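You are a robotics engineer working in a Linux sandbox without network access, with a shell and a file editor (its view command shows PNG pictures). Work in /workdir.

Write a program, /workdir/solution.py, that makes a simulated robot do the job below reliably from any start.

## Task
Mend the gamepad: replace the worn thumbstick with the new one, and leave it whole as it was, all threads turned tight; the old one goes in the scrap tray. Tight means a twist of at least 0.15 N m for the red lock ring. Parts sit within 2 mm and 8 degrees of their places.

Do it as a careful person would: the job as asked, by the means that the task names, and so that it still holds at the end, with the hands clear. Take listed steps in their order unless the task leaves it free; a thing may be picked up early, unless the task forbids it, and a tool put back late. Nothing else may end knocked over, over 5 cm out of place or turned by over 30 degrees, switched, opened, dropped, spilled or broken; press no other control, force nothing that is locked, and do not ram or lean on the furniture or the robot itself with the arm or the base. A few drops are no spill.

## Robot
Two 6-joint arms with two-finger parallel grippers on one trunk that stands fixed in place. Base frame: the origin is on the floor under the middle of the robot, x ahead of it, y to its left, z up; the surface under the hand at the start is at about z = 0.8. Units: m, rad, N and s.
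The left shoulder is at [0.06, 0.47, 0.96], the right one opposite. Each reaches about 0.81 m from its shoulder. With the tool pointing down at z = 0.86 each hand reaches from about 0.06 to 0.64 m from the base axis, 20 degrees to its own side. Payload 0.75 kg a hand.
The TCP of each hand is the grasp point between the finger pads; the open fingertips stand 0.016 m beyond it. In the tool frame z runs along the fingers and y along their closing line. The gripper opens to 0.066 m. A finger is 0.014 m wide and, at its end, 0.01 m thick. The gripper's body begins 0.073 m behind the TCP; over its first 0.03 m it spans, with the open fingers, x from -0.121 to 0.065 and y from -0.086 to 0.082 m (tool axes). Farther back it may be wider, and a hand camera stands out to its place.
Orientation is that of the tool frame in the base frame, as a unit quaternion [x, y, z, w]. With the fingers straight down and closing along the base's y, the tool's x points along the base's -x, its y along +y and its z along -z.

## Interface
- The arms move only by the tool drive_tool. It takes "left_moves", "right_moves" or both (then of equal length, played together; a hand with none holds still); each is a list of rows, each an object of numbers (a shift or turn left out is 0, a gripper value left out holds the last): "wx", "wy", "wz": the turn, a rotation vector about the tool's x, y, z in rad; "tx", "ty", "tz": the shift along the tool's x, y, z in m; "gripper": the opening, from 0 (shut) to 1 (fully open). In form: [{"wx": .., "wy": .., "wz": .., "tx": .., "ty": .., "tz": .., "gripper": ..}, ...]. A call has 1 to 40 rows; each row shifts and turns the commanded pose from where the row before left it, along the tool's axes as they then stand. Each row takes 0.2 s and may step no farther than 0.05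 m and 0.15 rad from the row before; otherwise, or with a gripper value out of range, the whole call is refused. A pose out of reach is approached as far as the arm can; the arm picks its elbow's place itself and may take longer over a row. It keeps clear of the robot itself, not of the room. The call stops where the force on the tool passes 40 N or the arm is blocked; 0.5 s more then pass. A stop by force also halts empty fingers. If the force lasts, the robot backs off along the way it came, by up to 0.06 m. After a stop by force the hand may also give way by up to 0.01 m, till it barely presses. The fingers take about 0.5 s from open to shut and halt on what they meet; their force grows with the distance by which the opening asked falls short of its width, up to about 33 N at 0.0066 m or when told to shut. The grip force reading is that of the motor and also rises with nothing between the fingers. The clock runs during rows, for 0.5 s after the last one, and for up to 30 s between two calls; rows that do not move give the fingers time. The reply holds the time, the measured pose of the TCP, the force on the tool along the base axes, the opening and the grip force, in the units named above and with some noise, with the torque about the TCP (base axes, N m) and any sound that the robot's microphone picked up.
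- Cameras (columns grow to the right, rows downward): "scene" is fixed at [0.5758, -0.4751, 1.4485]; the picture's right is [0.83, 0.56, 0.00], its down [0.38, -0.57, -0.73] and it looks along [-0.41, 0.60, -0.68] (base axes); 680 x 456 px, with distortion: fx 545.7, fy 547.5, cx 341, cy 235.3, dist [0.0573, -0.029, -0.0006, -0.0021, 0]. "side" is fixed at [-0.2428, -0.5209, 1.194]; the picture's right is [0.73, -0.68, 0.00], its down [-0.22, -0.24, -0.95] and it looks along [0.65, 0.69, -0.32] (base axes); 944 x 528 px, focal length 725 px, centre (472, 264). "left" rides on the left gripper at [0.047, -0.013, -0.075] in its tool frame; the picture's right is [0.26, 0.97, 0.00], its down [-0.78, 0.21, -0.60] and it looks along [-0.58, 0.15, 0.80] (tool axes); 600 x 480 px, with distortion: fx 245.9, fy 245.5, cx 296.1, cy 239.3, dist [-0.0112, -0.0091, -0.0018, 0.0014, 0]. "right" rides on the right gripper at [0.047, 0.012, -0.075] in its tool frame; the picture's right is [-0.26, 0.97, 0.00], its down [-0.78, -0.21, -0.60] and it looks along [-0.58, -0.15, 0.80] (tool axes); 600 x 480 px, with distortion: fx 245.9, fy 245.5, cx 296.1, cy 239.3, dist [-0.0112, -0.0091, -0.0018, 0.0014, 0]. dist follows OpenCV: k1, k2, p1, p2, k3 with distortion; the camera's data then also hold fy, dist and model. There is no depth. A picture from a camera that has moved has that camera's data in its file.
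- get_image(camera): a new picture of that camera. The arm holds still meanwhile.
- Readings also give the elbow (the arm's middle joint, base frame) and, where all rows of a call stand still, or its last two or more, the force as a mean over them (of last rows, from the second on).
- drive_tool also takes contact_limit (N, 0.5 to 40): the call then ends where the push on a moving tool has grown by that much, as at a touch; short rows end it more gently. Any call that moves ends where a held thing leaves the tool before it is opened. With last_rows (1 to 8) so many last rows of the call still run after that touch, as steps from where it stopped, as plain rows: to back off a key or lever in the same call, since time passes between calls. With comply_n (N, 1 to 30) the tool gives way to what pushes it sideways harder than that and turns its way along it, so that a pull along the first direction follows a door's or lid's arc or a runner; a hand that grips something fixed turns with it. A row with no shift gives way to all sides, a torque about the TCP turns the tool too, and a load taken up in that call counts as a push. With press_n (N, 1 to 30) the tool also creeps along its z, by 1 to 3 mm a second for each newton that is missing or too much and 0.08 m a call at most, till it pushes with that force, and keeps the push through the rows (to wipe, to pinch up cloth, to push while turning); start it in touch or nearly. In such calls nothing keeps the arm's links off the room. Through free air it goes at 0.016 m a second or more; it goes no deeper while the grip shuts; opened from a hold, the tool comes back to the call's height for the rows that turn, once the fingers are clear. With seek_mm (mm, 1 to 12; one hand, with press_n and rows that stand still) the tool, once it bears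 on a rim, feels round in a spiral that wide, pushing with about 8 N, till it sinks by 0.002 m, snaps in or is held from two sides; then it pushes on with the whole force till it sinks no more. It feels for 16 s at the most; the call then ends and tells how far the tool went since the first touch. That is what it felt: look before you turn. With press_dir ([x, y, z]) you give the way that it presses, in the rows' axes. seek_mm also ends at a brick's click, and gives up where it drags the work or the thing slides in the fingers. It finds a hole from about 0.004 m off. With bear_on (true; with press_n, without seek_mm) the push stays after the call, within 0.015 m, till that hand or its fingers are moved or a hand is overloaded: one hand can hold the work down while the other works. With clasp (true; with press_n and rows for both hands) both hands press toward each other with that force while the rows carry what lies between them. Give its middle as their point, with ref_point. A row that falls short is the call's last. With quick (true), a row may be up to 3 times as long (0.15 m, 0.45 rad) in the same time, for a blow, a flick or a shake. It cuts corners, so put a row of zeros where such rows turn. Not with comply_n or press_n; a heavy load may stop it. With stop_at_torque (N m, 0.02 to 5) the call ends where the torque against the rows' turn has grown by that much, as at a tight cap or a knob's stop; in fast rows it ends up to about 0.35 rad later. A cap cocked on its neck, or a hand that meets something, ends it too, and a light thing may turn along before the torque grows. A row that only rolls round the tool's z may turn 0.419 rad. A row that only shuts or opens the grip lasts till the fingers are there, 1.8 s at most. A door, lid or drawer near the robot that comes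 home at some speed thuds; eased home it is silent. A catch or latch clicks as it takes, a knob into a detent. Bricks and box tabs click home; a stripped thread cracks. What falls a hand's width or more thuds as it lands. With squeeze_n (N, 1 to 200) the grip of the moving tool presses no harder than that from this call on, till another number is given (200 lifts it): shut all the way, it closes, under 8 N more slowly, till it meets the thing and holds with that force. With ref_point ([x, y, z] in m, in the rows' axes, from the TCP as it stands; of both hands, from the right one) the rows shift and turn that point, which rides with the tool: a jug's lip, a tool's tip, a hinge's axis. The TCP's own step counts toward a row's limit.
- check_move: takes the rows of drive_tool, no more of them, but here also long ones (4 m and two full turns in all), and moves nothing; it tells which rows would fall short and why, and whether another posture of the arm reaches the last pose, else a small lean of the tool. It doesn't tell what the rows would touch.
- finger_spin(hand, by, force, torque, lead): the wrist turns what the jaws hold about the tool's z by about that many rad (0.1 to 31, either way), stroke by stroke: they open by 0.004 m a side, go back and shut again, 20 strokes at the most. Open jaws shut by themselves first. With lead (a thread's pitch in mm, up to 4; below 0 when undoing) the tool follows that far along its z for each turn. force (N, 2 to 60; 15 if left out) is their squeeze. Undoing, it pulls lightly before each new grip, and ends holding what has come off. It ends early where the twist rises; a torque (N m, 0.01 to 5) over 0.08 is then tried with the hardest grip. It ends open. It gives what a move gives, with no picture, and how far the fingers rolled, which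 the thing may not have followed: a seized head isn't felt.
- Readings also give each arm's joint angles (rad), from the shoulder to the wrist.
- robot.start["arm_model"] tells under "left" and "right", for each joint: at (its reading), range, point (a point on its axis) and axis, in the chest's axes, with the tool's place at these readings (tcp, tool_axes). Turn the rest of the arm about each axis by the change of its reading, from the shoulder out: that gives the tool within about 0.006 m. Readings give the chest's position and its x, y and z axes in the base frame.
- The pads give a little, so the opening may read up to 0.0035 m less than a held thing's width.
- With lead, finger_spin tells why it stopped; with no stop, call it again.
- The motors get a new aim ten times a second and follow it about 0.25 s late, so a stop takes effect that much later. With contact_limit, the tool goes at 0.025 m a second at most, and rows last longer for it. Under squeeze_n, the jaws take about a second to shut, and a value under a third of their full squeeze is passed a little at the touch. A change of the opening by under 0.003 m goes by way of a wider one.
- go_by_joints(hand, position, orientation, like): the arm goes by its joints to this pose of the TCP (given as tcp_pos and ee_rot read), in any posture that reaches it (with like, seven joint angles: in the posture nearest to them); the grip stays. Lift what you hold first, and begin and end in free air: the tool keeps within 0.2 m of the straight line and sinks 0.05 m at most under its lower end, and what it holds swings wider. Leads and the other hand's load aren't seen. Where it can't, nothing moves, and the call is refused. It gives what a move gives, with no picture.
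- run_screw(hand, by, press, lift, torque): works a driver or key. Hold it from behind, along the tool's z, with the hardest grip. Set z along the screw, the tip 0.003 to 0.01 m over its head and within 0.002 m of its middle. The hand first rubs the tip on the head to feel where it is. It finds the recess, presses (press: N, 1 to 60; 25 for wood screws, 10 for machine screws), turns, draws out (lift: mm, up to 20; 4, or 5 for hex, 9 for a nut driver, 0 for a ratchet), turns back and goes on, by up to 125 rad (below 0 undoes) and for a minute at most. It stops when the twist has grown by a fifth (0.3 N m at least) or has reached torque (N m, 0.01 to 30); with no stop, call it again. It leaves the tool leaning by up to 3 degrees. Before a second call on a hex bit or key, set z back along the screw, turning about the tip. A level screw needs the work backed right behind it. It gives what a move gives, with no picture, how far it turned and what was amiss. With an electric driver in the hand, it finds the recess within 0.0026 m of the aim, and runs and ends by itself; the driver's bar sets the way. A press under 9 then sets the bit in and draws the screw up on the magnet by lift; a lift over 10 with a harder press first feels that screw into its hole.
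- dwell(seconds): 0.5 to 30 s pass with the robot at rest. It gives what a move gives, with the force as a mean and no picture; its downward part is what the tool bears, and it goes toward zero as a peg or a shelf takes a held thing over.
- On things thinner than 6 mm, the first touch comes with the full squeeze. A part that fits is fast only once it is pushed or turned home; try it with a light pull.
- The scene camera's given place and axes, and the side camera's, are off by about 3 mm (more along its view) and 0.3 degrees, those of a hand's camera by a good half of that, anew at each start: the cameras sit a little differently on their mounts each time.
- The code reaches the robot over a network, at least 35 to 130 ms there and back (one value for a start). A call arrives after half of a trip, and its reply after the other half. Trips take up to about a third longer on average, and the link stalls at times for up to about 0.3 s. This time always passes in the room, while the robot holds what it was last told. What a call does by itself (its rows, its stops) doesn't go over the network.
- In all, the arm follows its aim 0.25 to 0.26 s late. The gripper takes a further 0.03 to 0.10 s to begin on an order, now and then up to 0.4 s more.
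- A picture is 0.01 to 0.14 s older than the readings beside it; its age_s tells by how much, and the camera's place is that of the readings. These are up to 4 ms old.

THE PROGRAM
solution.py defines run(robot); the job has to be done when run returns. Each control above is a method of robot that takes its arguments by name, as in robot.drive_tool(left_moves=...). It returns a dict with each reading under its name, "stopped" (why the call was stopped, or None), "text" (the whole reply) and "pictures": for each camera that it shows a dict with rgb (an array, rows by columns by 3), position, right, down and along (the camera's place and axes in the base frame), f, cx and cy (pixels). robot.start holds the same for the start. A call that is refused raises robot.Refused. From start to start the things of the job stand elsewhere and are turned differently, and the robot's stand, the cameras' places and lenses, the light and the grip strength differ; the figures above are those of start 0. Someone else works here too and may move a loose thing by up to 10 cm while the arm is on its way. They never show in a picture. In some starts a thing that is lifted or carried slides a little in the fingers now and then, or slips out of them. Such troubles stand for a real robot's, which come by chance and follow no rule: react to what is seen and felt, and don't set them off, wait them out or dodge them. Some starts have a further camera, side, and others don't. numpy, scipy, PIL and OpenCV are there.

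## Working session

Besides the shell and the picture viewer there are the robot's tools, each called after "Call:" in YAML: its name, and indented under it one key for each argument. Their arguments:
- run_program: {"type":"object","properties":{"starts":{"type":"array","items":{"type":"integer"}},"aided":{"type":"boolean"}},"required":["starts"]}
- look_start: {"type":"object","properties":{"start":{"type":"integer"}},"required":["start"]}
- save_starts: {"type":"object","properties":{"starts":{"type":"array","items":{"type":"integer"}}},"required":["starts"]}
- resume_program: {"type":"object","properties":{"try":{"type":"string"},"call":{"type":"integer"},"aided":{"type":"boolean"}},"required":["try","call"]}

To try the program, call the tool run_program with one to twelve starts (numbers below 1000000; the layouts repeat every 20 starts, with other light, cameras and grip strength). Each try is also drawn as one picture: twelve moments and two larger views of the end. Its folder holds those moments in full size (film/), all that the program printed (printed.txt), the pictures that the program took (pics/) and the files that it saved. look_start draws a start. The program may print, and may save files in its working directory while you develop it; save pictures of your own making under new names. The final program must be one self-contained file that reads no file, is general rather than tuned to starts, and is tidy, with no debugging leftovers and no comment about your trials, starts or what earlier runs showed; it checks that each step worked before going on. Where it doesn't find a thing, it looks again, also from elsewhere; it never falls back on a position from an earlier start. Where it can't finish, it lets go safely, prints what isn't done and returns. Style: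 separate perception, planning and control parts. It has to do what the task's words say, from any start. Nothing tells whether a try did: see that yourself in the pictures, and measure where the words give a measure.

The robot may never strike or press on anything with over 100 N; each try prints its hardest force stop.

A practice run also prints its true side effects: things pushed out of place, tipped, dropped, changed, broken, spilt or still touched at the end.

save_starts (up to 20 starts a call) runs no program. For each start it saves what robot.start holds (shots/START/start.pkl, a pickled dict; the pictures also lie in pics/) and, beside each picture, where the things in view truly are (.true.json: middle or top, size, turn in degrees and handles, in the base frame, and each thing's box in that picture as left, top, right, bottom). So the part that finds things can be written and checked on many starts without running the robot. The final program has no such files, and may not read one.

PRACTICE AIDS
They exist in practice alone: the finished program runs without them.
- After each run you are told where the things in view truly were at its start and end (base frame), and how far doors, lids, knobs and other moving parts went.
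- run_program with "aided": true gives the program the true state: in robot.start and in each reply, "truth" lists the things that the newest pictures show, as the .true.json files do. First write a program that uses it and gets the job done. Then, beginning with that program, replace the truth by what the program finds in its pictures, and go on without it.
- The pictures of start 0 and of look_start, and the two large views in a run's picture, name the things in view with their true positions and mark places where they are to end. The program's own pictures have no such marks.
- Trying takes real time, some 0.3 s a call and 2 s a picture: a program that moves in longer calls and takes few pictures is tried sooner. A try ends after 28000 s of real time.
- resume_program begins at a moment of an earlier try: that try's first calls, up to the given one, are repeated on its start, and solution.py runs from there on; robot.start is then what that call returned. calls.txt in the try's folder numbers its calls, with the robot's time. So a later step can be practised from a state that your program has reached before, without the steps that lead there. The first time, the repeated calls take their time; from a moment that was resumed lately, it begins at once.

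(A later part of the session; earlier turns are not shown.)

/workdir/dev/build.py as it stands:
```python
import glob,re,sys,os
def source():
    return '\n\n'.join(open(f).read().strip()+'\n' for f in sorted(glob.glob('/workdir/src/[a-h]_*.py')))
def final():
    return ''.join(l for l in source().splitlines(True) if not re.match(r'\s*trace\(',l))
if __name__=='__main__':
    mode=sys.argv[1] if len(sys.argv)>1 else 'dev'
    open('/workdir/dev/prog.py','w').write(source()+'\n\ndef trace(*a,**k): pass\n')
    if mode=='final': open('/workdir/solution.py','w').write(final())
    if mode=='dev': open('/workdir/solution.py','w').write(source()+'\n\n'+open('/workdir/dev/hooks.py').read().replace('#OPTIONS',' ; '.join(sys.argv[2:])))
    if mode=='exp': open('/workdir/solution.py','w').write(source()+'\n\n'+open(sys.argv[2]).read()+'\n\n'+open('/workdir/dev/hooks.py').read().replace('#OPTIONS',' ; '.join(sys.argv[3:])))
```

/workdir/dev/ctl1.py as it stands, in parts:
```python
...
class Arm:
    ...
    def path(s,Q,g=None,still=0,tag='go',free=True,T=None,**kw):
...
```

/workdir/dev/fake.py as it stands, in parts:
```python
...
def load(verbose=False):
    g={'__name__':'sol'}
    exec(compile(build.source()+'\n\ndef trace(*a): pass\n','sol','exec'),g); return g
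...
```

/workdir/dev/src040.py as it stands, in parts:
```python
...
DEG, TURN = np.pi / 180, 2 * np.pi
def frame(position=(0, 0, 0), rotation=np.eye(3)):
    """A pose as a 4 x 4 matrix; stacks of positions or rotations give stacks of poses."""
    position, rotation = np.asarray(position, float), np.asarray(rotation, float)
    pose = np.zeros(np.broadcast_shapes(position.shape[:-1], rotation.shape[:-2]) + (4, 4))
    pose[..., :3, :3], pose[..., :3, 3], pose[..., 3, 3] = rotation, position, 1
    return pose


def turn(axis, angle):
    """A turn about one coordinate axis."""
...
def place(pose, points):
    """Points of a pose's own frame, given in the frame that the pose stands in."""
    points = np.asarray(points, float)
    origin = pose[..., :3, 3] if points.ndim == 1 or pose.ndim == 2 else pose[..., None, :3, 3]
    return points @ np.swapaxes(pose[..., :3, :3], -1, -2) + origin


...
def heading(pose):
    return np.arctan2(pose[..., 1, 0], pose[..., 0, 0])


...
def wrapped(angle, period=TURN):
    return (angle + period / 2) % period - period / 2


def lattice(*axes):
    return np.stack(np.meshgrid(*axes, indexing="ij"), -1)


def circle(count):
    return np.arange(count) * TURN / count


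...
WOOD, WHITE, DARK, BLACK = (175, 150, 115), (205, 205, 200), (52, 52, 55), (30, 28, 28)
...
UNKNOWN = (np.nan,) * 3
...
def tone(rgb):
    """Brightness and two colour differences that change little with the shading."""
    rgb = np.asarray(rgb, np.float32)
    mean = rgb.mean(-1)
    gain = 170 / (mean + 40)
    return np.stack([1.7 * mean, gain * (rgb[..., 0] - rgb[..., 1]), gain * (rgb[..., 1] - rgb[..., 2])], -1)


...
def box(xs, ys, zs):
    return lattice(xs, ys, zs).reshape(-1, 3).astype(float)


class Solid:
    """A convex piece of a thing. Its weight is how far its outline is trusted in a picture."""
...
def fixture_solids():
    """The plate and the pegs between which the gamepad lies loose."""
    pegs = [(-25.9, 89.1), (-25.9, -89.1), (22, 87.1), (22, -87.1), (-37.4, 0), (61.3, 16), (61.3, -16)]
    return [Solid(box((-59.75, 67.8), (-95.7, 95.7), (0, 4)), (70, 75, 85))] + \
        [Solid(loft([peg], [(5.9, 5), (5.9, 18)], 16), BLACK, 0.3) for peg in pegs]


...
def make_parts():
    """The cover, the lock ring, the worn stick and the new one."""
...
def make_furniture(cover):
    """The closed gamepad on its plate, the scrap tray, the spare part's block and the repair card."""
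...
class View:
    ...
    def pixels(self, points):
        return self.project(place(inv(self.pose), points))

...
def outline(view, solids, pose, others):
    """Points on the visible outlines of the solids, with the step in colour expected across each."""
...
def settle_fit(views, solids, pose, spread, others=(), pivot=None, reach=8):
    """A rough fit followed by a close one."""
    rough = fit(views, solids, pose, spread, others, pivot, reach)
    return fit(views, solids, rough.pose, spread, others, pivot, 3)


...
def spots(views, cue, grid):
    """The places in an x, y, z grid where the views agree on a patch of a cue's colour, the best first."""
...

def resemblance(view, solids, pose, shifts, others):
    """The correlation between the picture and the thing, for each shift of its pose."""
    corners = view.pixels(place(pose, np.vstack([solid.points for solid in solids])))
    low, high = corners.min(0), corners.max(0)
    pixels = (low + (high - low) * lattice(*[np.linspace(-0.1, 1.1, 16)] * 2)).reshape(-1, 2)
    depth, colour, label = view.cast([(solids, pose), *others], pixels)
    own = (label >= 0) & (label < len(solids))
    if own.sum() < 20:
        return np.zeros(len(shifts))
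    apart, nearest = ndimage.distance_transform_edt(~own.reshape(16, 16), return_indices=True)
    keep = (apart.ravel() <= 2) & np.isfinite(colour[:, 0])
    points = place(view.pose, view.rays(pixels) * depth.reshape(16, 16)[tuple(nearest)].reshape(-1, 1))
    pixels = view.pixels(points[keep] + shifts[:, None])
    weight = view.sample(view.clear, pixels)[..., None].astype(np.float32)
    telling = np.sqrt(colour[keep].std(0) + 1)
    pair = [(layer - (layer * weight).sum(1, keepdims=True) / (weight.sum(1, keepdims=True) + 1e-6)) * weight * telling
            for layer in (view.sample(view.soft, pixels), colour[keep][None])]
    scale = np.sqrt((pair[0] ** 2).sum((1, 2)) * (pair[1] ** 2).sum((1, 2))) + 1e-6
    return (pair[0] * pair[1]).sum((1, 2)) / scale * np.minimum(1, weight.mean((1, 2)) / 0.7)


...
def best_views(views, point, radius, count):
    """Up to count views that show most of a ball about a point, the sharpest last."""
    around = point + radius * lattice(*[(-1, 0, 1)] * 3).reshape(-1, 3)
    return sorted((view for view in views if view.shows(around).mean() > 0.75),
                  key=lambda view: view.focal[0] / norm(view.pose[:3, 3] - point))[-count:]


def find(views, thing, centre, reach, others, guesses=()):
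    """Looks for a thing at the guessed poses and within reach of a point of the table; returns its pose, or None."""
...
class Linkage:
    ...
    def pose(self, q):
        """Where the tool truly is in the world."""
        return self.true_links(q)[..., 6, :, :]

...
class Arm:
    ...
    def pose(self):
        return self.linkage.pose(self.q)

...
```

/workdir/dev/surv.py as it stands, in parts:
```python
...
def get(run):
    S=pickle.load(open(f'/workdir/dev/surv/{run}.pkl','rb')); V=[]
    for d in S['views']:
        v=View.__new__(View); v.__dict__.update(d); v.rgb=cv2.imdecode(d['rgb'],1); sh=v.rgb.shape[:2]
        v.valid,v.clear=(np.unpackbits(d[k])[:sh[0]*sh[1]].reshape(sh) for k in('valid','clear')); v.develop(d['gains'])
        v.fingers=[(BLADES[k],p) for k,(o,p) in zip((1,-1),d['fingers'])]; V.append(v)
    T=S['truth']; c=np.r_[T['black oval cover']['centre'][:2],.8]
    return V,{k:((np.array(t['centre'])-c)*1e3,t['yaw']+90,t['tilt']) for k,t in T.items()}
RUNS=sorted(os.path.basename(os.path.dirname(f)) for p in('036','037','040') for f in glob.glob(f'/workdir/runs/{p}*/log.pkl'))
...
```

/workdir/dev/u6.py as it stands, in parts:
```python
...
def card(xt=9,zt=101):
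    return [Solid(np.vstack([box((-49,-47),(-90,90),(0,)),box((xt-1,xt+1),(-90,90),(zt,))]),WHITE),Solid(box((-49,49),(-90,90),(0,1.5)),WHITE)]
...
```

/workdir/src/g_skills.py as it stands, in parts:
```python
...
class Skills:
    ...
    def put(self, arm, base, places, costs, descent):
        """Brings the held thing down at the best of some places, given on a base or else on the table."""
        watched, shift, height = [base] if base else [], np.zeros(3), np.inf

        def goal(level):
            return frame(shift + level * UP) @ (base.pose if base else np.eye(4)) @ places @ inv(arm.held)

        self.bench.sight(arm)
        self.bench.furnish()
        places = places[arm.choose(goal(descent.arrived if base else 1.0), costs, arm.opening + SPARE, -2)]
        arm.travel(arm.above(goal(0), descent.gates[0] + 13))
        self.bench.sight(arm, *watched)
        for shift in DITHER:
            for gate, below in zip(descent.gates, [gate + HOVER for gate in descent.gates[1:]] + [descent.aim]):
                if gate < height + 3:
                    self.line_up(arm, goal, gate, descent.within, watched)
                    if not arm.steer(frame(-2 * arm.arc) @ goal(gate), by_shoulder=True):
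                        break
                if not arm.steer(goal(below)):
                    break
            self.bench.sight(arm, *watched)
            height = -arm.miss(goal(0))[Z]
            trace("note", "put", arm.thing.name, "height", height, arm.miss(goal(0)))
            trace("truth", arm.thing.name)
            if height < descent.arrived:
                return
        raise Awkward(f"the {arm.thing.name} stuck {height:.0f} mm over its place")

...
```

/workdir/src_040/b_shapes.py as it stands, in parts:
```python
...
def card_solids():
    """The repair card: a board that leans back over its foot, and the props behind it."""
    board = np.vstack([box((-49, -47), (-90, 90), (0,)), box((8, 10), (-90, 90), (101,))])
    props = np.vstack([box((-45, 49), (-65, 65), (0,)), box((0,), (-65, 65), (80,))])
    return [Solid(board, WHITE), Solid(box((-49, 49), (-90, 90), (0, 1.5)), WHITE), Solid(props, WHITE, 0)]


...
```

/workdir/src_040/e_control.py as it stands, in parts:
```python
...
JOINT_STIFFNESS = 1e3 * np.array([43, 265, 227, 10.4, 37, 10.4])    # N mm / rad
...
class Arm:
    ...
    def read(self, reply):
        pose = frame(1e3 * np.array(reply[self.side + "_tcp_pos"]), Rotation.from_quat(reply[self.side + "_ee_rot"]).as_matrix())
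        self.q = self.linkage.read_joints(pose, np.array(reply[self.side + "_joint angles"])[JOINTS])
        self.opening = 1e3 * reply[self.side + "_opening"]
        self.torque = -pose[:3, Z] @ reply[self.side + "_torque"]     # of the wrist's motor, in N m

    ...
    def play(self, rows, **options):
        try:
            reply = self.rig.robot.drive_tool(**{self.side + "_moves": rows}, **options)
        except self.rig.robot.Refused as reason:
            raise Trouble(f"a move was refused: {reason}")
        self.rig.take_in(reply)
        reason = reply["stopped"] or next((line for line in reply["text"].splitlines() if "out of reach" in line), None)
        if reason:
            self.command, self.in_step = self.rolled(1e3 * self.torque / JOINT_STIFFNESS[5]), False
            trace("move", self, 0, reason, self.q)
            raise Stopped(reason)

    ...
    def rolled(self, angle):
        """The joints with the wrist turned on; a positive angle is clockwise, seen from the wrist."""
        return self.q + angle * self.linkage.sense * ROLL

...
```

```bash
cd /workdir && python - <<'E'
import re
p='src/e_control.py'; s=open(p).read()
a="""            self.command, self.in_step = self.rolled(1e3 * self.torque / JOINT_STIFFNESS[5]), False
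"""
b="""            self.command, self.in_step = self.rolled(1e3 * self.torque / JOINT_STIFFNESS[5]) + self.leads.mean(0), False
"""
assert a in s; open(p,'w').write(s.replace(a,b))
p='src/g_skills.py'; s=open(p).read()
a="goal(descent.arrived if base else 1.0)"
assert a in s
open(p,'w').write(s.replace(a,"goal(descent.arrived if base else 4.0)"))
E
python dev/build.py lib; cat dev/dv.py; cat dev/hooks.py; ls dev/surv; ls shots | head -50
```

```text
import sys,pickle,glob,json,time
sys.path.insert(0,'/workdir/dev')
import prog
from prog import *
from vis import tile,save,truth
np.set_printoptions(precision=2, suppress=True, linewidth=190)
def start(i): return pickle.load(open(f'/workdir/shots/{i}/start.pkl','rb'))
def campose(p): return from_axes(p['position'],[p['right'],p['down'],p['along']])
def draw(view,solids,pose,others=(),sc=3,pad=20,gamma=.7):
    E=outline(view,solids,pose,others)
    if len(E.points)<3: return view.rgb
    t,q=match(view,E,2); good=(norm(t-E.pixels,axis=1)<1)&(q>.5)
    lo=np.maximum(E.pixels.min(0).astype(int)-pad,0); hi=E.pixels.max(0).astype(int)+pad
    im=view.rgb[lo[1]:hi[1],lo[0]:hi[0]]; im=(255*(im/255.)**gamma).astype(np.uint8); im=cv2.resize(im,None,fx=sc,fy=sc,interpolation=cv2.INTER_CUBIC)
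    for u,g in zip(E.pixels,good): cv2.circle(im,tuple(((u-lo+.5)*sc*8-4).astype(int)),8,(0,255,0) if g else (255,0,0),-1,cv2.LINE_AA,3)
    return im
def replay(run,upto=10**9,stop=None,hook=None,quiet=True,src=None):
    """re-runs the current source on a logged try; returns its globals"""
    import build,io,contextlib
    g={'__name__':'sol'}
    code=(src or build.source())+'\n\n'+open('/workdir/dev/hooks.py').read().replace('#OPTIONS',f'REPLAY={run!r}; UPTO={upto}; OFFLINE=True; STOP={stop!r}')
    exec(compile(code,'sol','exec'),g); g['_HOOK']=hook
    buf=io.StringIO()
    with contextlib.redirect_stdout(buf if quiet else sys.stdout): g['run'](None)
    g['out']=buf.getvalue(); return g
# ---- development hooks (not part of the final program)
import pickle as _pk, time as _tm, traceback as _tb, os as _os, glob as _gl
REPLAY=None; UPTO=0; OFFLINE=False; STOP=None
#OPTIONS
np.set_printoptions(precision=1, suppress=True, linewidth=200)
_run=run
def _pack(r):
    r=dict(r)
    if r.get('pictures'): r['pictures']={k:dict(p,rgb=cv2.imencode('.png',p['rgb'])[1]) for k,p in r['pictures'].items()}
    return r
def _unpack(r):
    r=dict(r)
    if r.get('pictures'): r['pictures']={k:dict(p,rgb=cv2.imdecode(p['rgb'],1)) for k,p in r['pictures'].items()}
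    return r
class EndOfLog(BaseException): pass
class Logged:
    def __init__(s,robot,old=None,upto=0):
        s.robot=robot; s.old=old; s.upto=upto; s.n=0; s.truth={}; s.warned=False
        s.Refused=robot.Refused if robot else type('Refused',(Exception,),{})
        s.start=_unpack(old[0][2]) if old else robot.start
        s.log=[('start',{},_pack(s.start))]; s.note(s.start)
    def note(s,r):
        for t in r.get('truth') or []: s.truth[t['name']]=t
        if 'left_tcp_pos' in r: s.last=r
    def __getattr__(s,name):
        def call(**kw):
            s.n+=1
            if s.old and s.n<=s.upto:
                if s.n>=len(s.old): raise EndOfLog()
                nm,okw,r=s.old[s.n]
                if nm!=name or (okw!=kw and not s.warned and not _same(okw,kw)):
                    s.warned=True; _say('REPLAY DIFFERS at',s.n,nm,name)
                    if nm!=name: raise EndOfLog()
                r=_unpack(r)
            elif s.robot is None: raise EndOfLog()
            else: r=getattr(s.robot,name)(**kw)
            s.log.append((name,kw,_pack(r))); s.note(r)
            if r.get('heard'): _say('HEARD',r['heard'])
            return r
        return call
def _same(a,b):
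    if isinstance(a,dict): return a.keys()==b.keys() and all(_same(a[k],b[k]) for k in a)
    if isinstance(a,list): return len(a)==len(b) and all(_same(x,y) for x,y in zip(a,b))
    return abs(a-b)<2e-5 if isinstance(a,float) else a==b
_L=None; _J=None; _OUT=None; _VIEWS=[]; _HOOK=None
def _fmt(x):
    if isinstance(x,(float,np.floating)): return f'{x:.2f}'
    if isinstance(x,np.ndarray) and x.shape==(4,4): return f'{x[:3,3]} h{heading(x)/DEG:.1f} s{slant(x)/DEG:.1f}'
    return str(x)
def _say(*a):
    print(_L.n,*map(_fmt,a),file=_OUT,flush=True)
def trace(kind,*a):
    global _J
    if _HOOK: _HOOK(kind,*a)
    if kind=='job': _J=a[0]
    elif kind=='view': a[0].n=_L.n; a[0].side=a[1].side; a[0].opening=a[1].opening; _VIEWS.append(a[0]) if OFFLINE else None; _say(' pic',a[1].side)
    elif kind=='move':
        arm,force,stopped,goal=a; P=arm.pose; G=arm.linkage.pose(goal); r=_L.last
        _say('  ',arm.side[0],P[:3,3],f'h{wrapped(heading(P)-np.pi)/DEG:.0f} l{lean_of(P)/DEG:.0f}','err',P[:3,3]-G[:3,3],'' if force is None else f'push{force:.0f}','F',np.array(r[arm.side+'_ft_force']),f'op{arm.opening:.1f}',stopped or '')
    elif kind=='truth':
        t=_L.truth.get({'cover':'black oval cover','lock ring':'red lock ring','gamepad':'white gamepad'}.get(a[0],a[0])); c=_L.start.get('truth') and [x for x in _L.start['truth'] if x['name']=='black oval cover']
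        if t and c: _say('TRUTH',a[0],(np.array(t['centre'])-np.r_[c[0]['centre'][:2],.8])*1e3,t['yaw']+90,t['tilt'])
    elif kind=='stage':
        _say('=====',*a)
        if STOP and a[0]==STOP: raise EndOfLog()
    else: _say(*a)
def run(robot):
    global _L,_OUT
    old=_pk.load(open(_gl.glob(f'/workdir/runs/{REPLAY}*/log.pkl')[0] if not REPLAY.endswith('.pkl') else REPLAY,'rb')) if REPLAY else None
    _L=Logged(robot,old,UPTO); _OUT=None if OFFLINE else open('trace.txt','w'); t0=_tm.time(); c0=_tm.process_time()
    try: _run(_L)
    except EndOfLog: pass
    except Exception:
        _tb.print_exc(); _tb.print_exc(file=_OUT) if _OUT else None
    if not OFFLINE:
        _pk.dump(_L.log,open('log.pkl','wb')); print('calls',_L.n,'pics',sum(l[0]=='get_image' for l in _L.log),'real',round(_tm.time()-t0),'cpu',round(_tm.process_time()-c0),'sim',_L.last['t'])
036_start101.pkl
036_start102.pkl
036_start108.pkl
036_start111.pkl
036_start112.pkl
037_start125.pkl
037_start126.pkl
037_start127.pkl
037_start129.pkl
037_start130.pkl
037_start138.pkl
037_start139.pkl
040_start143.pkl
040_start144.pkl
040_start145.pkl
040_start147.pkl
040_start151.pkl
040_start154.pkl
040_start155.pkl
040_start156.pkl
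040_start159.pkl
040_start162.pkl
040_start169.pkl
040_start170.pkl
0
1
10
11
12
13
14
15
16
17
18
19
2
3
4
5
6
7
8
9
```

```bash
cd /workdir && cat > dev/z1.py <<'E'
import sys; sys.path.insert(0,'/workdir/dev')
from surv import *
for r in RUNS[int(sys.argv[1])::2]:
    V,T=get(r)
    cover,ring,worn,new=make_parts(); pad,tray,block,card=make_furniture(cover)
    notes=[]
    prog.trace=lambda *a: notes.append(a)
    t=time.time(); p=find(V,card,np.zeros(3),330,[(fixture_solids(),np.eye(4)),pad.body])
    c=T.get('repair card')
    print(r,len(V),'truth',None if c is None else (c[0].round(0),round(c[1])),'found',None if p is None else (p[:3,3].round(0),round(heading(p)/DEG)),[(round(n[3],2),round(n[4],2)) for n in notes][:6],round(time.time()-t))
E
OMP_NUM_THREADS=1 python dev/z1.py 0 > /tmp/a0 2>&1 & OMP_NUM_THREADS=1 python dev/z1.py 1 > /tmp/a1 2>&1; wait; sort /tmp/a0 /tmp/a1 | sed 's/np.float64//g; s/array//g'
```

```text
                           ~^^^^^^^^^^
                           ~^^^^^^^^^^
        ~~~^^^
        ~~~^^^
    V,T=get(r)
    V,T=get(r)
    return V,{k:((np.(t['centre'])-c)*1e3,t['yaw']+90,t['tilt']) for k,t in T.items()}
    return V,{k:((np.(t['centre'])-c)*1e3,t['yaw']+90,t['tilt']) for k,t in T.items()}
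  File "/workdir/dev/surv.py", line 20, in get
  File "/workdir/dev/surv.py", line 20, in get
  File "/workdir/dev/z1.py", line 4, in <module>
  File "/workdir/dev/z1.py", line 4, in <module>
KeyError: 'centre'
KeyError: 'centre'
Traceback (most recent call last):
Traceback (most recent call last):
```

```bash
cd /workdir && python - <<'E'
import pickle
S=pickle.load(open('dev/surv/040_start144.pkl','rb'))
for k,t in S['truth'].items(): print(k,{a:b for a,b in t.items() if a!='name'})
E
```

```text
new thumbstick {'centre': [0.342, -0.071, 0.82], 'size': [0.021, 0.021, 0.04], 'yaw': -45.0, 'tilt': 0, 'foot_top_z': [0.8, 0.84]}
red lock ring {'centre': [0.413, 0.071, 0.835], 'size': [0.045, 0.045, 0.008], 'yaw': -90.0, 'tilt': 0, 'foot_top_z': [0.831, 0.84]}
black oval cover {'centre': [0.413, 0.045, 0.837], 'size': [0.104, 0.052, 0.011], 'yaw': -90.0, 'tilt': 0, 'foot_top_z': [0.831, 0.843]}
worn thumbstick {'centre': [0.413, 0.071, 0.836], 'size': [0.021, 0.021, 0.04], 'yaw': -90.0, 'tilt': 0, 'foot_top_z': [0.816, 0.856]}
pad scrap {'top': [0.382, -0.203, 0.804], 'size': [0.074, 0.069], 'yaw': -90.0}
scrap tray {'centre': [0.382, -0.203, 0.811], 'size': [0.08, 0.075, 0.022], 'yaw': -90.0, 'tilt': 0, 'foot_top_z': [0.8, 0.822]}
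spare part block {'centre': [0.375, -0.107, 0.806], 'size': [0.05, 0.05, 0.012], 'yaw': -90.0, 'tilt': 0, 'foot_top_z': [0.8, 0.812]}
repair card {'centre': [0.504, -0.16, 0.85], 'size': [0.18, 0.098, 0.101], 'yaw': -90.0, 'tilt': 0, 'foot_top_z': [0.8, 0.901]}
white gamepad {'centre': [0.417, 0.045, 0.826], 'size': [0.166, 0.108, 0.042], 'yaw': -90.0, 'tilt': 0, 'foot_top_z': [0.805, 0.847]}
white trackball {'centre': [0.497, 0.199, 0.818], 'size': [0.028, 0.028, 0.028], 'yaw': -89.0, 'tilt': 0, 'foot_top_z': [0.804, 0.832]}
blue parts tray {'centre': [0.497, 0.199, 0.808], 'size': [0.054, 0.054, 0.016], 'yaw': -89.0, 'tilt': 0, 'foot_top_z': [0.8, 0.816]}
steel parts dish {'centre': [0.65, -0.18, 0.821], 'size': [0.15, 0.146, 0.042], 'yaw': -90.0, 'tilt': 0, 'foot_top_z': [0.8, 0.842]}
```

```bash
cd /workdir && sed -i "s/for k,t in T.items()}/for k,t in T.items() if 'centre' in t}/" dev/surv.py && OMP_NUM_THREADS=1 python dev/z1.py 0 > /tmp/a0 2>&1 & cd /workdir; sleep 1; OMP_NUM_THREADS=1 python dev/z1.py 1 > /tmp/a1 2>&1; wait; sort /tmp/a0 /tmp/a1 | sed 's/np.float64//g; s/np.float32//g; s/array//g'
```

```text
                                               ~^^^^^^^
                                               ~^^^^^^^
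        ~~~^^^
        ~~~^^^
    V,T=get(r)
    V,T=get(r)
    return V,{k:((np.(t['centre'])-c)*1e3,t['yaw']+90,t['tilt']) for k,t in T.items() if 'centre' in t}
    return V,{k:((np.(t['centre'])-c)*1e3,t['yaw']+90,t['tilt']) for k,t in T.items() if 'centre' in t}
  File "/workdir/dev/surv.py", line 20, in get
  File "/workdir/dev/surv.py", line 20, in get
  File "/workdir/dev/z1.py", line 4, in <module>
  File "/workdir/dev/z1.py", line 4, in <module>
KeyError: 'yaw'
KeyError: 'yaw'
Traceback (most recent call last):
Traceback (most recent call last):
```

```bash
cd /workdir && sed -i "s/if 'centre' in t}/if 'centre' in t and 'yaw' in t}/" dev/surv.py; OMP_NUM_THREADS=1 python dev/z1.py 0 > /tmp/a0 2>&1 & cd /workdir; OMP_NUM_THREADS=1 python dev/z1.py 1 > /tmp/a1 2>&1; wait; sort /tmp/a0 /tmp/a1 | sed 's/np.float64//g; s/np.float32//g; s/array//g'
```

```text
036_start101 9 truth (([  91., -204.,   50.]), 6) found (([  89., -204.,    0.]), 6) [((0.6), (0.71))] 1
036_start102 9 truth (([  83., -210.,   50.]), -2) found (([  81., -210.,   -0.]), -2) [((0.61), (0.65))] 1
036_start108 9 truth (([  91., -205.,   50.]), 0) found (([  89., -205.,   -0.]), 0) [((0.6), (0.69))] 1
036_start111 9 truth (([  88., -212.,   50.]), 6) found (([  85., -212.,   -1.]), 6) [((0.46), (0.69)), ((0.42), (0.18)), ((0.4), (0.05)), ((0.4), (0.07))] 3
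036_start112 9 truth (([  98., -220.,   50.]), 0) found (([  97., -220.,    0.]), 0) [((0.58), (0.74))] 1
037_start125 9 truth (([  89., -210.,   50.]), 7) found (([  87., -210.,    0.]), 7) [((0.62), (0.73))] 1
037_start126 9 truth (([  90., -205.,   50.]), 3) found (([  88., -205.,   -0.]), 4) [((0.66), (0.73))] 1
037_start127 9 truth (([  74., -217.,   50.]), 0) found (([  73., -217.,    0.]), 0) [((0.59), (0.73))] 1
037_start129 9 truth (([  82., -204.,   50.]), 5) found (([  80., -204.,   -0.]), 5) [((0.55), (0.7))] 1
037_start130 9 truth (([  94., -207.,   50.]), -2) found (([  92., -207.,    0.]), -2) [((0.59), (0.66))] 1
037_start138 9 truth (([  82., -221.,   50.]), 0) found (([  80., -220.,   -0.]), 1) [((0.61), (0.64))] 1
037_start139 9 truth (([  91., -222.,   50.]), -3) found (([  89., -222.,   -0.]), -3) [((0.6), (0.64))] 0
040_start143 9 truth (([  86., -208.,   50.]), -2) found (([  87., -207.,    0.]), -1) [((0.57), (0.73))] 1
040_start144 9 truth (([  91., -205.,   50.]), 0) found None [((0.42), (0.17)), ((0.4), (0.07))] 2
040_start145 9 truth (([  89., -210.,   50.]), 7) found (([  87., -210.,   -0.]), 7) [((0.71), (0.66))] 1
040_start147 9 truth (([  74., -217.,   50.]), 0) found (([  72., -216.,    0.]), 0) [((0.51), (0.74))] 1
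040_start151 9 truth (([  88., -212.,   50.]), 6) found None [((0.44), (0.22)), ((0.41), (0.08)), ((0.46), (0.32)), ((0.43), (0.29))] 2
040_start154 9 truth (([  89., -207.,   50.]), -1) found None [((0.51), (0.53)), ((0.58), (0.16)), ((0.53), (0.16)), ((0.41), (0.17)), ((0.44), (0.21)), ((0.47), (0.15))] 4
040_start155 9 truth (([  89., -220.,   50.]), -1) found (([  88., -220.,    0.]), -1) [((0.44), (0.76)), ((0.4), (0.12)), ((0.42), (0.46)), ((0.41), (0.14)), ((0.41), (0.1)), ((0.4), (0.09))] 4
040_start156 9 truth (([  86., -210.,   50.]), 1) found (([  86., -209.,    0.]), 1) [((0.54), (0.73))] 1
040_start159 9 truth (([  91., -222.,   50.]), -3) found (([  89., -222.,    0.]), -3) [((0.6), (0.66))] 1
040_start162 9 truth (([  83., -210.,   50.]), -2) found (([  81., -210.,   -0.]), -2) [((0.61), (0.67))] 1
040_start169 9 truth (([  82., -204.,   50.]), 4) found (([  82., -203.,    0.]), 5) [((0.6), (0.79))] 1
040_start170 9 truth (([  94., -207.,   50.]), -2) found (([  92., -207.,   -0.]), -2) [((0.6), (0.67))] 1
```

```bash
cd /workdir && cat > dev/z2.py <<'E'
import sys; sys.path.insert(0,'/workdir/dev')
from surv import *
ims=[]
for r in sys.argv[1:]:
    V,T=get(r)
    cover,ring,worn,new=make_parts(); pad,tray,block,card=make_furniture(cover)
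    c=T['repair card']; P=frame(c[0]*(1,1,0)-(2,0,0))@turn(Z,c[1]*DEG)
    oth=[(fixture_solids(),np.eye(4)),pad.body]
    spot=place(P,card.cue.mark); S=best_views(V,spot,60,4)
    f=settle_fit(S,card.solids,P,(6,6,.3,.002,.002,.3),oth,frame(place(P,card.middle)),16)
    grid = lattice(*[np.arange(-510, 510, 15) for c in (0,0)], card.cue.levels)
    print(r,[V.index(v) for v in S],'fit at truth',round(f.quality,2),f.pose[:3,3],'resemblance',[round(float(resemblance(v,card.solids,f.pose,np.zeros((1,3)),oth)[0]),2) for v in S],spot,'spots',spots(V,card.cue,grid)[:4].tolist())
    for v in S:
        im=np.clip(v.rgb*np.float32(v.gains),0,255).astype(np.uint8).copy()
        for u in outline(v,card.solids,f.pose,oth).pixels[::2]: cv2.circle(im,tuple(u.astype(int)),1,(255,0,0),-1)
        ims.append(cv2.resize(im,(450,360),interpolation=cv2.INTER_AREA))
    ims+=[np.zeros((360,450,3),np.uint8)]*(4-len(S))
cv2.imwrite('/workdir/pics/card.png',np.vstack([np.hstack(ims[i:i+4]) for i in range(0,len(ims),4)])[...,::-1])
E
python dev/z2.py 040_start144 040_start151 040_start154
```

```text
040_start144 [5, 0, 2] fit at truth 0.75 [  88.51 -204.56    0.17] resemblance [0.42, -0.02, 0.75] [  69. -205.   50.] spots [[285, 450, 50], [75, -165, 50], [30, 45, 50], [285, -90, 50]]
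040_start151 [5, 0, 4] fit at truth 0.85 [  87.85 -210.5     0.51] resemblance [0.27, -0.19, 0.38] [  66.11 -214.09   50.  ] spots [[300, 495, 50], [75, -225, 50], [30, 45, 50], [375, 225, 50]]
040_start154 [2, 4, 1, 3] fit at truth 0.69 [  88.06 -205.65    0.21] resemblance [0.63, 0.44, 0.68, 0.55] [  67.   -206.65   50.  ] spots [[285, 495, 50], [75, -180, 50], [30, 45, 50], [-15, -45, 50]]
```

View /workdir/pics/card.png

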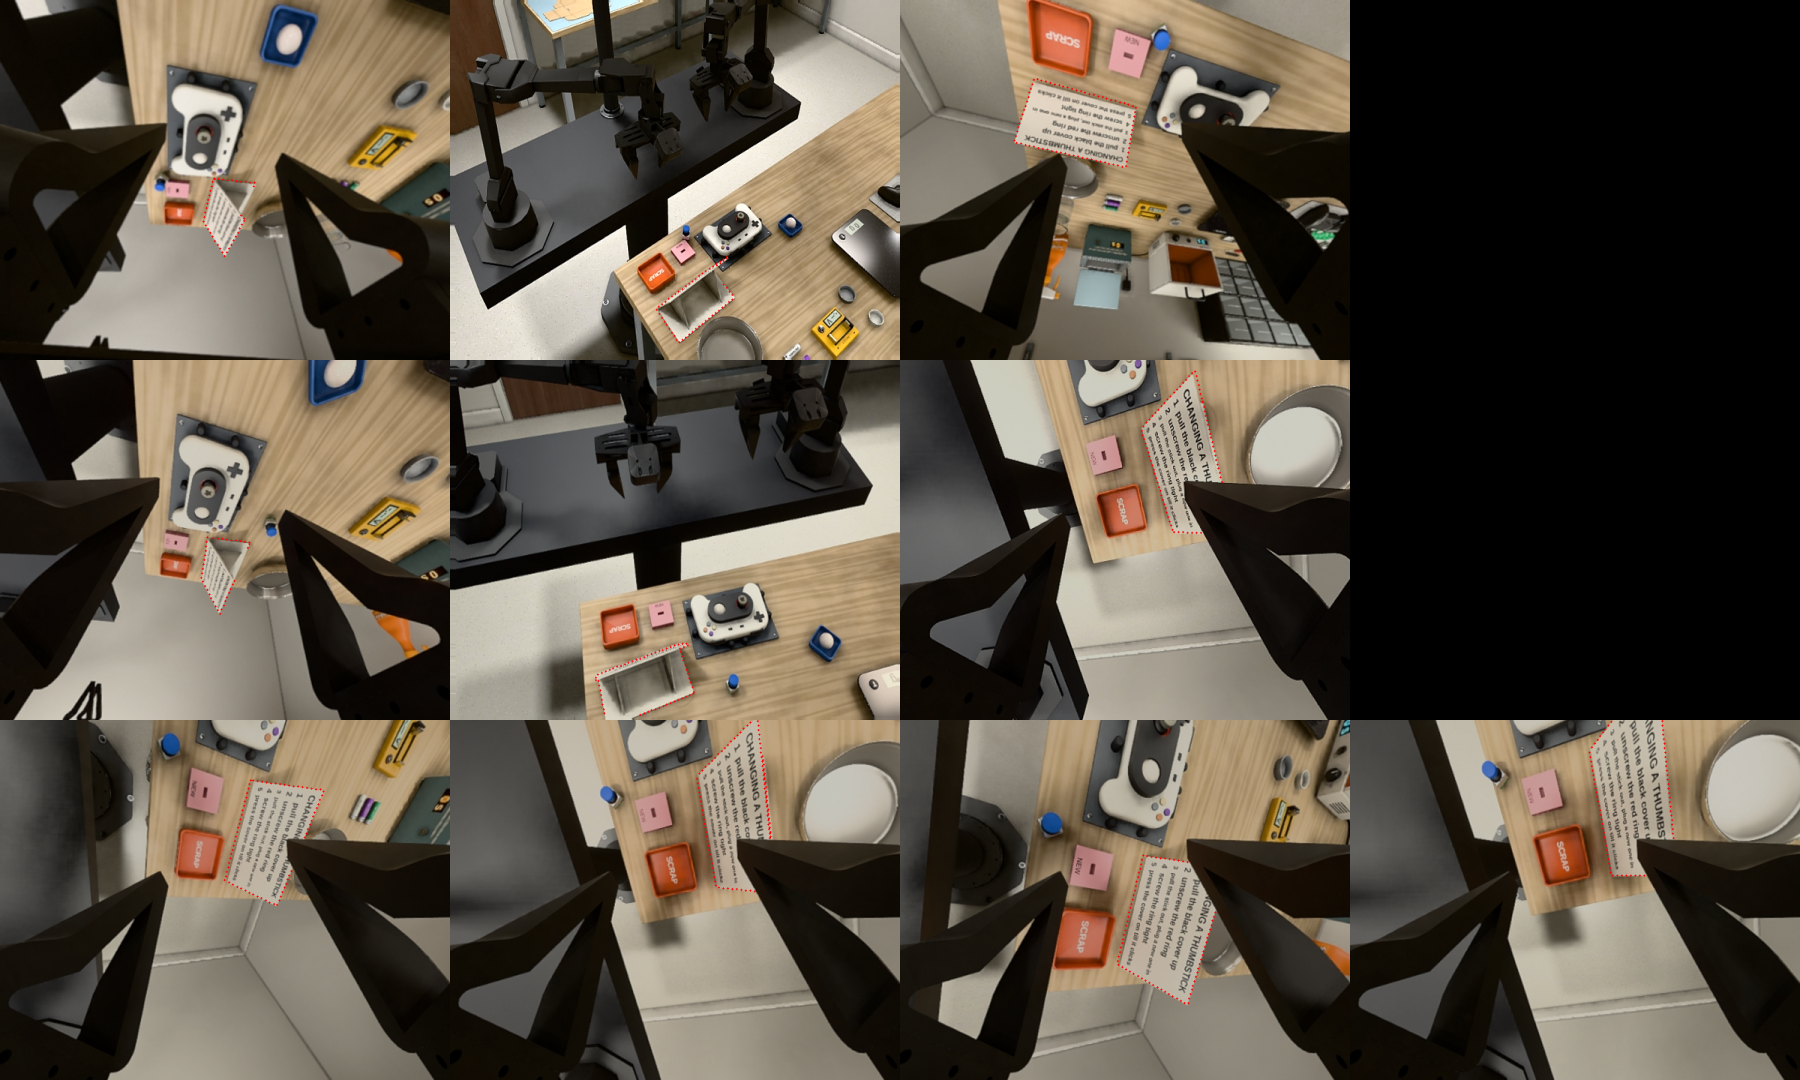

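```bash
cd /workdir && cat > dev/z3.py <<'E'
import sys; sys.path.insert(0,'/workdir/dev')
from surv import *
COL=[(205,205,200),(175,172,165),(160,157,148),(148,145,137),(135,132,124)]
for r in RUNS[int(sys.argv[1])::2]:
    V,T=get(r); out=[]
    for col in COL:
        cover,ring,worn,new=make_parts(); pad,tray,block,card=make_furniture(cover)
        card.solids=[Solid(s.points,col,s.weight) for s in card.solids]
        notes=[]
        prog.trace=lambda *a: notes.append(a)
        p=find(V,card,np.zeros(3),330,[(fixture_solids(),np.eye(4)),pad.body])
        c=T.get('repair card'); ok=p is not None and norm(p[:2,3]-c[0][:2])<6
        good=[n for n in notes if norm(n[5][:2,3]-c[0][:2])<6 and abs(wrapped(heading(n[5])-c[1]*DEG))<.1]; bad=[n for n in notes if not any(n is g for g in good)]
        out.append(('ok ' if ok else 'NO ')+(f'{good[0][3]:.2f}/{good[0][4]:.2f}' if good else '  ---    ')+(f' bad {max(n[4] for n in bad):.2f}' if bad else ' '*9))
    print(r,' | '.join(out))
E
OMP_NUM_THREADS=1 python dev/z3.py 0 > /tmp/a0 2>&1 & cd /workdir; OMP_NUM_THREADS=1 python dev/z3.py 1 > /tmp/a1 2>&1; wait; sort /tmp/a0 /tmp/a1
```

```text
036_start101 ok 0.60/0.71          | ok 0.57/0.73          | NO   ---     bad 0.71 | NO   ---     bad 0.57 | NO   ---     bad 0.21
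036_start102 ok 0.61/0.65          | ok 0.56/0.66 bad 0.55 | NO 0.42/0.00 bad 0.39 | NO   ---     bad 0.34 | NO   ---     bad 0.21
036_start108 ok 0.60/0.69          | ok 0.57/0.71          | NO   ---     bad 0.98 | NO   ---     bad 0.63 | NO   ---     bad 0.27
036_start111 ok 0.46/0.69 bad 0.18 | NO   ---     bad 0.41 | NO   ---     bad 0.49 | NO   ---     bad 0.53 | NO   ---     bad 0.20
036_start112 ok 0.58/0.74          | ok 0.57/0.74          | NO   ---     bad 0.36 | NO   ---     bad 0.42 | NO   ---     bad 0.27
037_start125 ok 0.62/0.73          | NO 0.58/0.32 bad 0.29 | NO   ---     bad 1.00 | NO   ---     bad 0.59 | NO   ---     bad 0.20
037_start126 ok 0.66/0.73          | ok 0.58/0.74 bad 0.29 | NO   ---     bad 0.92 | NO   ---     bad 0.52 | NO   ---     bad 0.46
037_start127 ok 0.59/0.73          | ok 0.55/0.73          | NO   ---     bad 0.40 | NO   ---     bad 0.40 | NO   ---     bad 0.19
037_start129 ok 0.55/0.70          | ok 0.53/0.71          | NO   ---     bad 0.43 | NO   ---     bad 0.43 | NO   ---     bad 0.20
037_start130 ok 0.59/0.66          | ok 0.58/0.67 bad 0.45 | NO   ---     bad 0.72 | NO   ---     bad 0.23 | NO   ---     bad 0.23
037_start138 ok 0.61/0.64          | ok 0.56/0.65 bad 0.57 | NO 0.40/0.00 bad 0.29 | NO   ---     bad 0.30 | NO   ---     bad 0.22
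037_start139 ok 0.60/0.64          | ok 0.60/0.69          | NO 0.50/0.00 bad 0.38 | NO   ---     bad 0.40 | NO   ---     bad 0.14
040_start143 ok 0.57/0.73          | NO   ---     bad 0.51 | NO   ---     bad 0.99 | NO   ---     bad 0.59 | NO   ---     bad 0.48
040_start144 NO   ---     bad 0.17 | NO   ---     bad 0.31 | NO   ---     bad 1.00 | NO   ---     bad 0.55 | NO   ---     bad 0.20
040_start145 ok 0.71/0.66          | ok 0.61/0.68          | NO   ---     bad 0.47 | NO   ---     bad 0.25 | NO   ---     bad 0.26
040_start147 ok 0.51/0.74          | ok 0.49/0.75          | NO   ---     bad 0.38 | NO   ---     bad 0.33 | NO   ---     bad 0.27
040_start151 NO   ---     bad 0.32 | NO   ---     bad 0.38 | NO   ---     bad 0.23 | NO   ---     bad 0.27 | NO   ---     bad 0.29
040_start154 NO   ---     bad 0.53 | NO   ---     bad 0.56 | NO   ---     bad 0.39 | NO   ---     bad 0.49 | NO   ---     bad 0.20
040_start155 ok 0.44/0.76 bad 0.46 | ok 0.44/0.77 bad 0.26 | NO   ---     bad 1.00 | NO   ---     bad 1.00 | NO   ---     bad 0.23
040_start156 ok 0.54/0.73          | ok 0.50/0.75          | NO   ---     bad 0.33 | NO   ---     bad 0.29 | NO   ---     bad 0.20
040_start159 ok 0.60/0.66          | ok 0.56/0.66          | NO   ---     bad 0.43 | NO   ---     bad 0.40 | NO   ---     bad 0.26
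040_start162 ok 0.61/0.67          | ok 0.58/0.67          | NO 0.44/0.00 bad 0.45 | NO   ---     bad 0.48 | NO   ---     bad 0.14
040_start169 ok 0.60/0.79          | ok 0.58/0.80          | ok 0.43/1.00          | NO   ---     bad 0.47 | NO   ---     bad 0.37
040_start170 ok 0.60/0.67          | ok 0.57/0.67          | NO 0.46/0.00 bad 0.33 | NO   ---     bad 0.37 | NO   ---     bad 0.23
```

```bash
cd /workdir && cat > dev/z3.py <<'E'
import sys; sys.path.insert(0,'/workdir/dev')
from surv import *
def variant(back,foot,prop):
    board = np.vstack([box((-49, -48), (-90, 90), (0,)), box((8, 9), (-90, 90), (101,))])
    props = np.vstack([box((-45, 49), (-65, 65), (0,)), box((0,), (-65, 65), (80,))])
    return [Solid(board, WHITE), Solid(board+(1,0,0), back), Solid(box((-49, 49), (-90, 90), (0, 1.5)), foot), Solid(props, prop, 0)]
G=(115,110,98)
VAR=[variant(G,WHITE,G),variant(G,G,G),variant(WHITE,WHITE,G),variant(G,WHITE,UNKNOWN)]
for r in RUNS[int(sys.argv[1])::2]:
    V,T=get(r); out=[]
    for sol in VAR:
        cover,ring,worn,new=make_parts(); pad,tray,block,card=make_furniture(cover)
        card.solids=sol
        notes=[]
        prog.trace=lambda *a: notes.append(a)
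        p=find(V,card,np.zeros(3),330,[(fixture_solids(),np.eye(4)),pad.body])
        c=T.get('repair card'); ok=p is not None and norm(p[:2,3]-c[0][:2])<6
        good=[n for n in notes if norm(n[5][:2,3]-c[0][:2])<6 and abs(wrapped(heading(n[5])-c[1]*DEG))<.1]; bad=[n for n in notes if not any(n is g for g in good)]
        out.append(('ok ' if ok else 'NO ')+(f'{good[0][3]:.2f}/{good[0][4]:.2f}' if good else '  ---    ')+(f' bad {max(n[4] for n in bad):.2f}' if bad else ' '*9))
    print(r,' | '.join(out))
E
OMP_NUM_THREADS=1 python dev/z3.py 0 > /tmp/a0 2>&1 & cd /workdir; OMP_NUM_THREADS=1 python dev/z3.py 1 > /tmp/a1 2>&1; wait; sort /tmp/a0 /tmp/a1
```

```text
036_start101 ok 0.55/0.70          | ok 0.56/0.69          | ok 0.56/0.73          | ok 0.60/0.67         
036_start102 ok 0.62/0.62 bad 0.22 | ok 0.65/0.68          | ok 0.63/0.67          | ok 0.63/0.60 bad 0.20
036_start108 ok 0.57/0.61 bad 0.19 | ok 0.59/0.60 bad 0.19 | ok 0.56/0.65 bad 0.14 | ok 0.62/0.62 bad 0.16
036_start111 ok 0.58/0.60 bad 0.14 | ok 0.60/0.59 bad 0.20 | ok 0.60/0.70          | ok 0.52/0.60 bad 0.24
036_start112 ok 0.58/0.64          | ok 0.62/0.60 bad 0.26 | ok 0.59/0.72          | ok 0.62/0.66         
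037_start125 ok 0.60/0.66          | NO   ---     bad 0.40 | ok 0.60/0.72          | ok 0.63/0.64         
037_start126 ok 0.64/0.66          | ok 0.67/0.64          | ok 0.64/0.71          | ok 0.67/0.64         
037_start127 ok 0.61/0.64          | ok 0.62/0.61 bad 0.17 | ok 0.62/0.71          | ok 0.61/0.66         
037_start129 ok 0.60/0.64          | ok 0.64/0.70          | ok 0.59/0.73          | ok 0.60/0.62 bad 0.14
037_start130 ok 0.54/0.57 bad 0.26 | ok 0.55/0.60 bad 0.51 | ok 0.55/0.59 bad 0.33 | ok 0.58/0.60 bad 0.20
037_start138 ok 0.65/0.64          | ok 0.67/0.64          | ok 0.64/0.70          | ok 0.66/0.61 bad 0.23
037_start139 ok 0.61/0.56 bad 0.20 | ok 0.60/0.71          | ok 0.60/0.64          | ok 0.61/0.56 bad 0.17
040_start143 ok 0.57/0.61 bad 0.23 | ok 0.56/0.57 bad 0.42 | ok 0.57/0.70          | ok 0.58/0.63 bad 0.30
040_start144 ok 0.63/0.72          | ok 0.60/0.75          | ok 0.63/0.72          | ok 0.65/0.77 bad 0.13
040_start145 ok 0.71/0.61 bad 0.33 | ok 0.69/0.74          | ok 0.70/0.69          | ok 0.71/0.61 bad 0.27
040_start147 ok 0.59/0.66          | ok 0.63/0.67          | ok 0.59/0.69          | ok 0.58/0.64 bad 0.15
040_start151 ok 0.53/0.74          | ok 0.58/0.67          | ok 0.53/0.84          | NO   ---     bad 0.32
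040_start154 NO   ---     bad 0.38 | NO   ---     bad 0.38 | NO   ---     bad 0.53 | NO   ---     bad 0.43
040_start155 ok 0.56/0.59 bad 0.22 | ok 0.55/0.57 bad 0.48 | ok 0.57/0.74          | ok 0.49/0.61 bad 0.22
040_start156 ok 0.59/0.62 bad 0.29 | ok 0.63/0.68          | ok 0.60/0.75          | ok 0.59/0.66         
040_start159 ok 0.65/0.59 bad 0.15 | ok 0.69/0.74          | ok 0.64/0.66          | ok 0.65/0.58 bad 0.20
040_start162 ok 0.62/0.63 bad 0.22 | ok 0.63/0.70          | ok 0.63/0.70          | ok 0.63/0.60 bad 0.10
040_start169 ok 0.61/0.70          | NO 0.64/0.53 bad 0.41 | ok 0.62/0.75          | ok 0.63/0.71         
040_start170 ok 0.64/0.64          | ok 0.66/0.72          | ok 0.63/0.71          | ok 0.63/0.63 bad 0.20
```

```bash
cd /workdir && sed -i 's/Solid(props, WHITE, 0)\]/Solid(props, SHADE, 0)]/; s/^GREEN, BLUE, GREY, METAL = .*/GREEN, BLUE, GREY, METAL = (25, 110, 60), (30, 90, 175), (135, 130, 120), (165, 155, 135)\nSHADE = (115, 110, 98)/' src/b_shapes.py && python dev/build.py lib && cat > dev/z3.py <<'E'
import sys; sys.path.insert(0,'/workdir/dev')
from surv import *
bv=prog.best_views
for r in RUNS[int(sys.argv[1])::2]:
    V,T=get(r); out=[]
    for rad,cnt,span in ((60,4,27),(60,6,27),(75,4,27),(60,4,45),(60,6,45)):
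        cover,ring,worn,new=make_parts(); pad,tray,block,card=make_furniture(cover)
        prog.best_views=lambda v,p,r_,c: bv(v,p,rad,cnt)
        card.cue=card.cue._replace(span=(span,span,0))
        notes=[]
        prog.trace=lambda *a: notes.append(a)
        p=find(V,card,np.zeros(3),330,[(fixture_solids(),np.eye(4)),pad.body])
        c=T.get('repair card'); ok=p is not None and norm(p[:2,3]-c[0][:2])<6
        good=[n for n in notes if norm(n[5][:2,3]-c[0][:2])<6 and abs(wrapped(heading(n[5])-c[1]*DEG))<.1]; bad=[n for n in notes if not any(n is g for g in good)]
        out.append(('ok ' if ok else 'NO ')+(f'{good[0][3]:.2f}/{good[0][4]:.2f}' if good else '  ---    ')+(f' bad {max(n[4] for n in bad):.2f}' if bad else ' '*9))
    print(r,' | '.join(out))
E
OMP_NUM_THREADS=1 python dev/z3.py 0 > /tmp/a0 2>&1 & cd /workdir; sleep 3; OMP_NUM_THREADS=1 python dev/z3.py 1 > /tmp/a1 2>&1; wait; sort /tmp/a0 /tmp/a1
```

```text
036_start101 ok 0.56/0.68          | ok 0.56/0.72          | ok 0.56/0.68          | ok 0.56/0.68          | ok 0.56/0.72         
036_start102 ok 0.63/0.66          | ok 0.63/0.66          | ok 0.59/0.68          | ok 0.63/0.66          | ok 0.63/0.66         
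036_start108 ok 0.56/0.66          | ok 0.56/0.68          | ok 0.56/0.66          | ok 0.56/0.66          | ok 0.56/0.68         
036_start111 ok 0.60/0.69          | ok 0.60/0.69          | ok 0.60/0.69          | ok 0.60/0.69          | ok 0.60/0.69         
036_start112 ok 0.59/0.72          | ok 0.59/0.71          | ok 0.64/0.68          | ok 0.59/0.72          | ok 0.59/0.71         
037_start125 ok 0.60/0.71          | ok 0.60/0.71          | ok 0.60/0.71          | ok 0.60/0.71          | ok 0.60/0.71         
037_start126 ok 0.64/0.70          | ok 0.62/0.71          | ok 0.64/0.70          | ok 0.64/0.70          | ok 0.62/0.71         
037_start127 ok 0.62/0.71          | ok 0.62/0.71          | ok 0.62/0.71          | ok 0.62/0.71          | ok 0.62/0.71         
037_start129 ok 0.59/0.71          | ok 0.59/0.71          | ok 0.60/0.71          | ok 0.59/0.71          | ok 0.59/0.71         
037_start130 ok 0.55/0.63 bad 0.33 | ok 0.54/0.64 bad 0.33 | ok 0.60/0.60 bad 0.33 | ok 0.55/0.63 bad 0.27 | ok 0.54/0.64 bad 0.27
037_start138 ok 0.64/0.66          | ok 0.64/0.66          | ok 0.66/0.64          | ok 0.64/0.66          | ok 0.64/0.66         
037_start139 ok 0.60/0.64          | ok 0.60/0.64          | ok 0.58/0.67          | ok 0.60/0.64          | ok 0.60/0.64         
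040_start143 ok 0.57/0.73          | ok 0.57/0.72          | ok 0.63/0.61 bad 0.35 | ok 0.57/0.73          | ok 0.57/0.72         
040_start144 ok 0.63/0.79          | ok 0.63/0.79          | ok 0.63/0.79          | ok 0.63/0.79          | ok 0.63/0.79         
040_start145 ok 0.70/0.67          | ok 0.70/0.67          | ok 0.70/0.67          | ok 0.70/0.67          | ok 0.70/0.67         
040_start147 ok 0.59/0.75          | ok 0.59/0.75          | ok 0.59/0.75          | ok 0.59/0.75          | ok 0.59/0.75         
040_start151 ok 0.53/0.90          | ok 0.53/0.90          | ok 0.44/0.84          | ok 0.53/0.90          | ok 0.53/0.90         
040_start154 NO   ---     bad 0.53 | ok 0.54/0.71          | ok 0.55/0.63 bad 0.21 | NO   ---     bad 0.53 | ok 0.54/0.71         
040_start155 ok 0.57/0.76          | ok 0.58/0.74          | ok 0.57/0.76          | ok 0.57/0.76          | ok 0.58/0.74         
040_start156 ok 0.60/0.73          | ok 0.60/0.73          | ok 0.60/0.73          | ok 0.60/0.73          | ok 0.60/0.73         
040_start159 ok 0.64/0.66          | ok 0.64/0.66          | ok 0.64/0.66          | ok 0.64/0.66          | ok 0.64/0.66         
040_start162 ok 0.63/0.68          | ok 0.63/0.68          | ok 0.63/0.68          | ok 0.63/0.68          | ok 0.63/0.68         
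040_start169 ok 0.62/0.77          | ok 0.61/0.74          | ok 0.60/0.65          | ok 0.62/0.77          | ok 0.61/0.74         
040_start170 ok 0.63/0.67          | ok 0.63/0.67          | ok 0.63/0.67          | ok 0.63/0.67          | ok 0.63/0.67         
```

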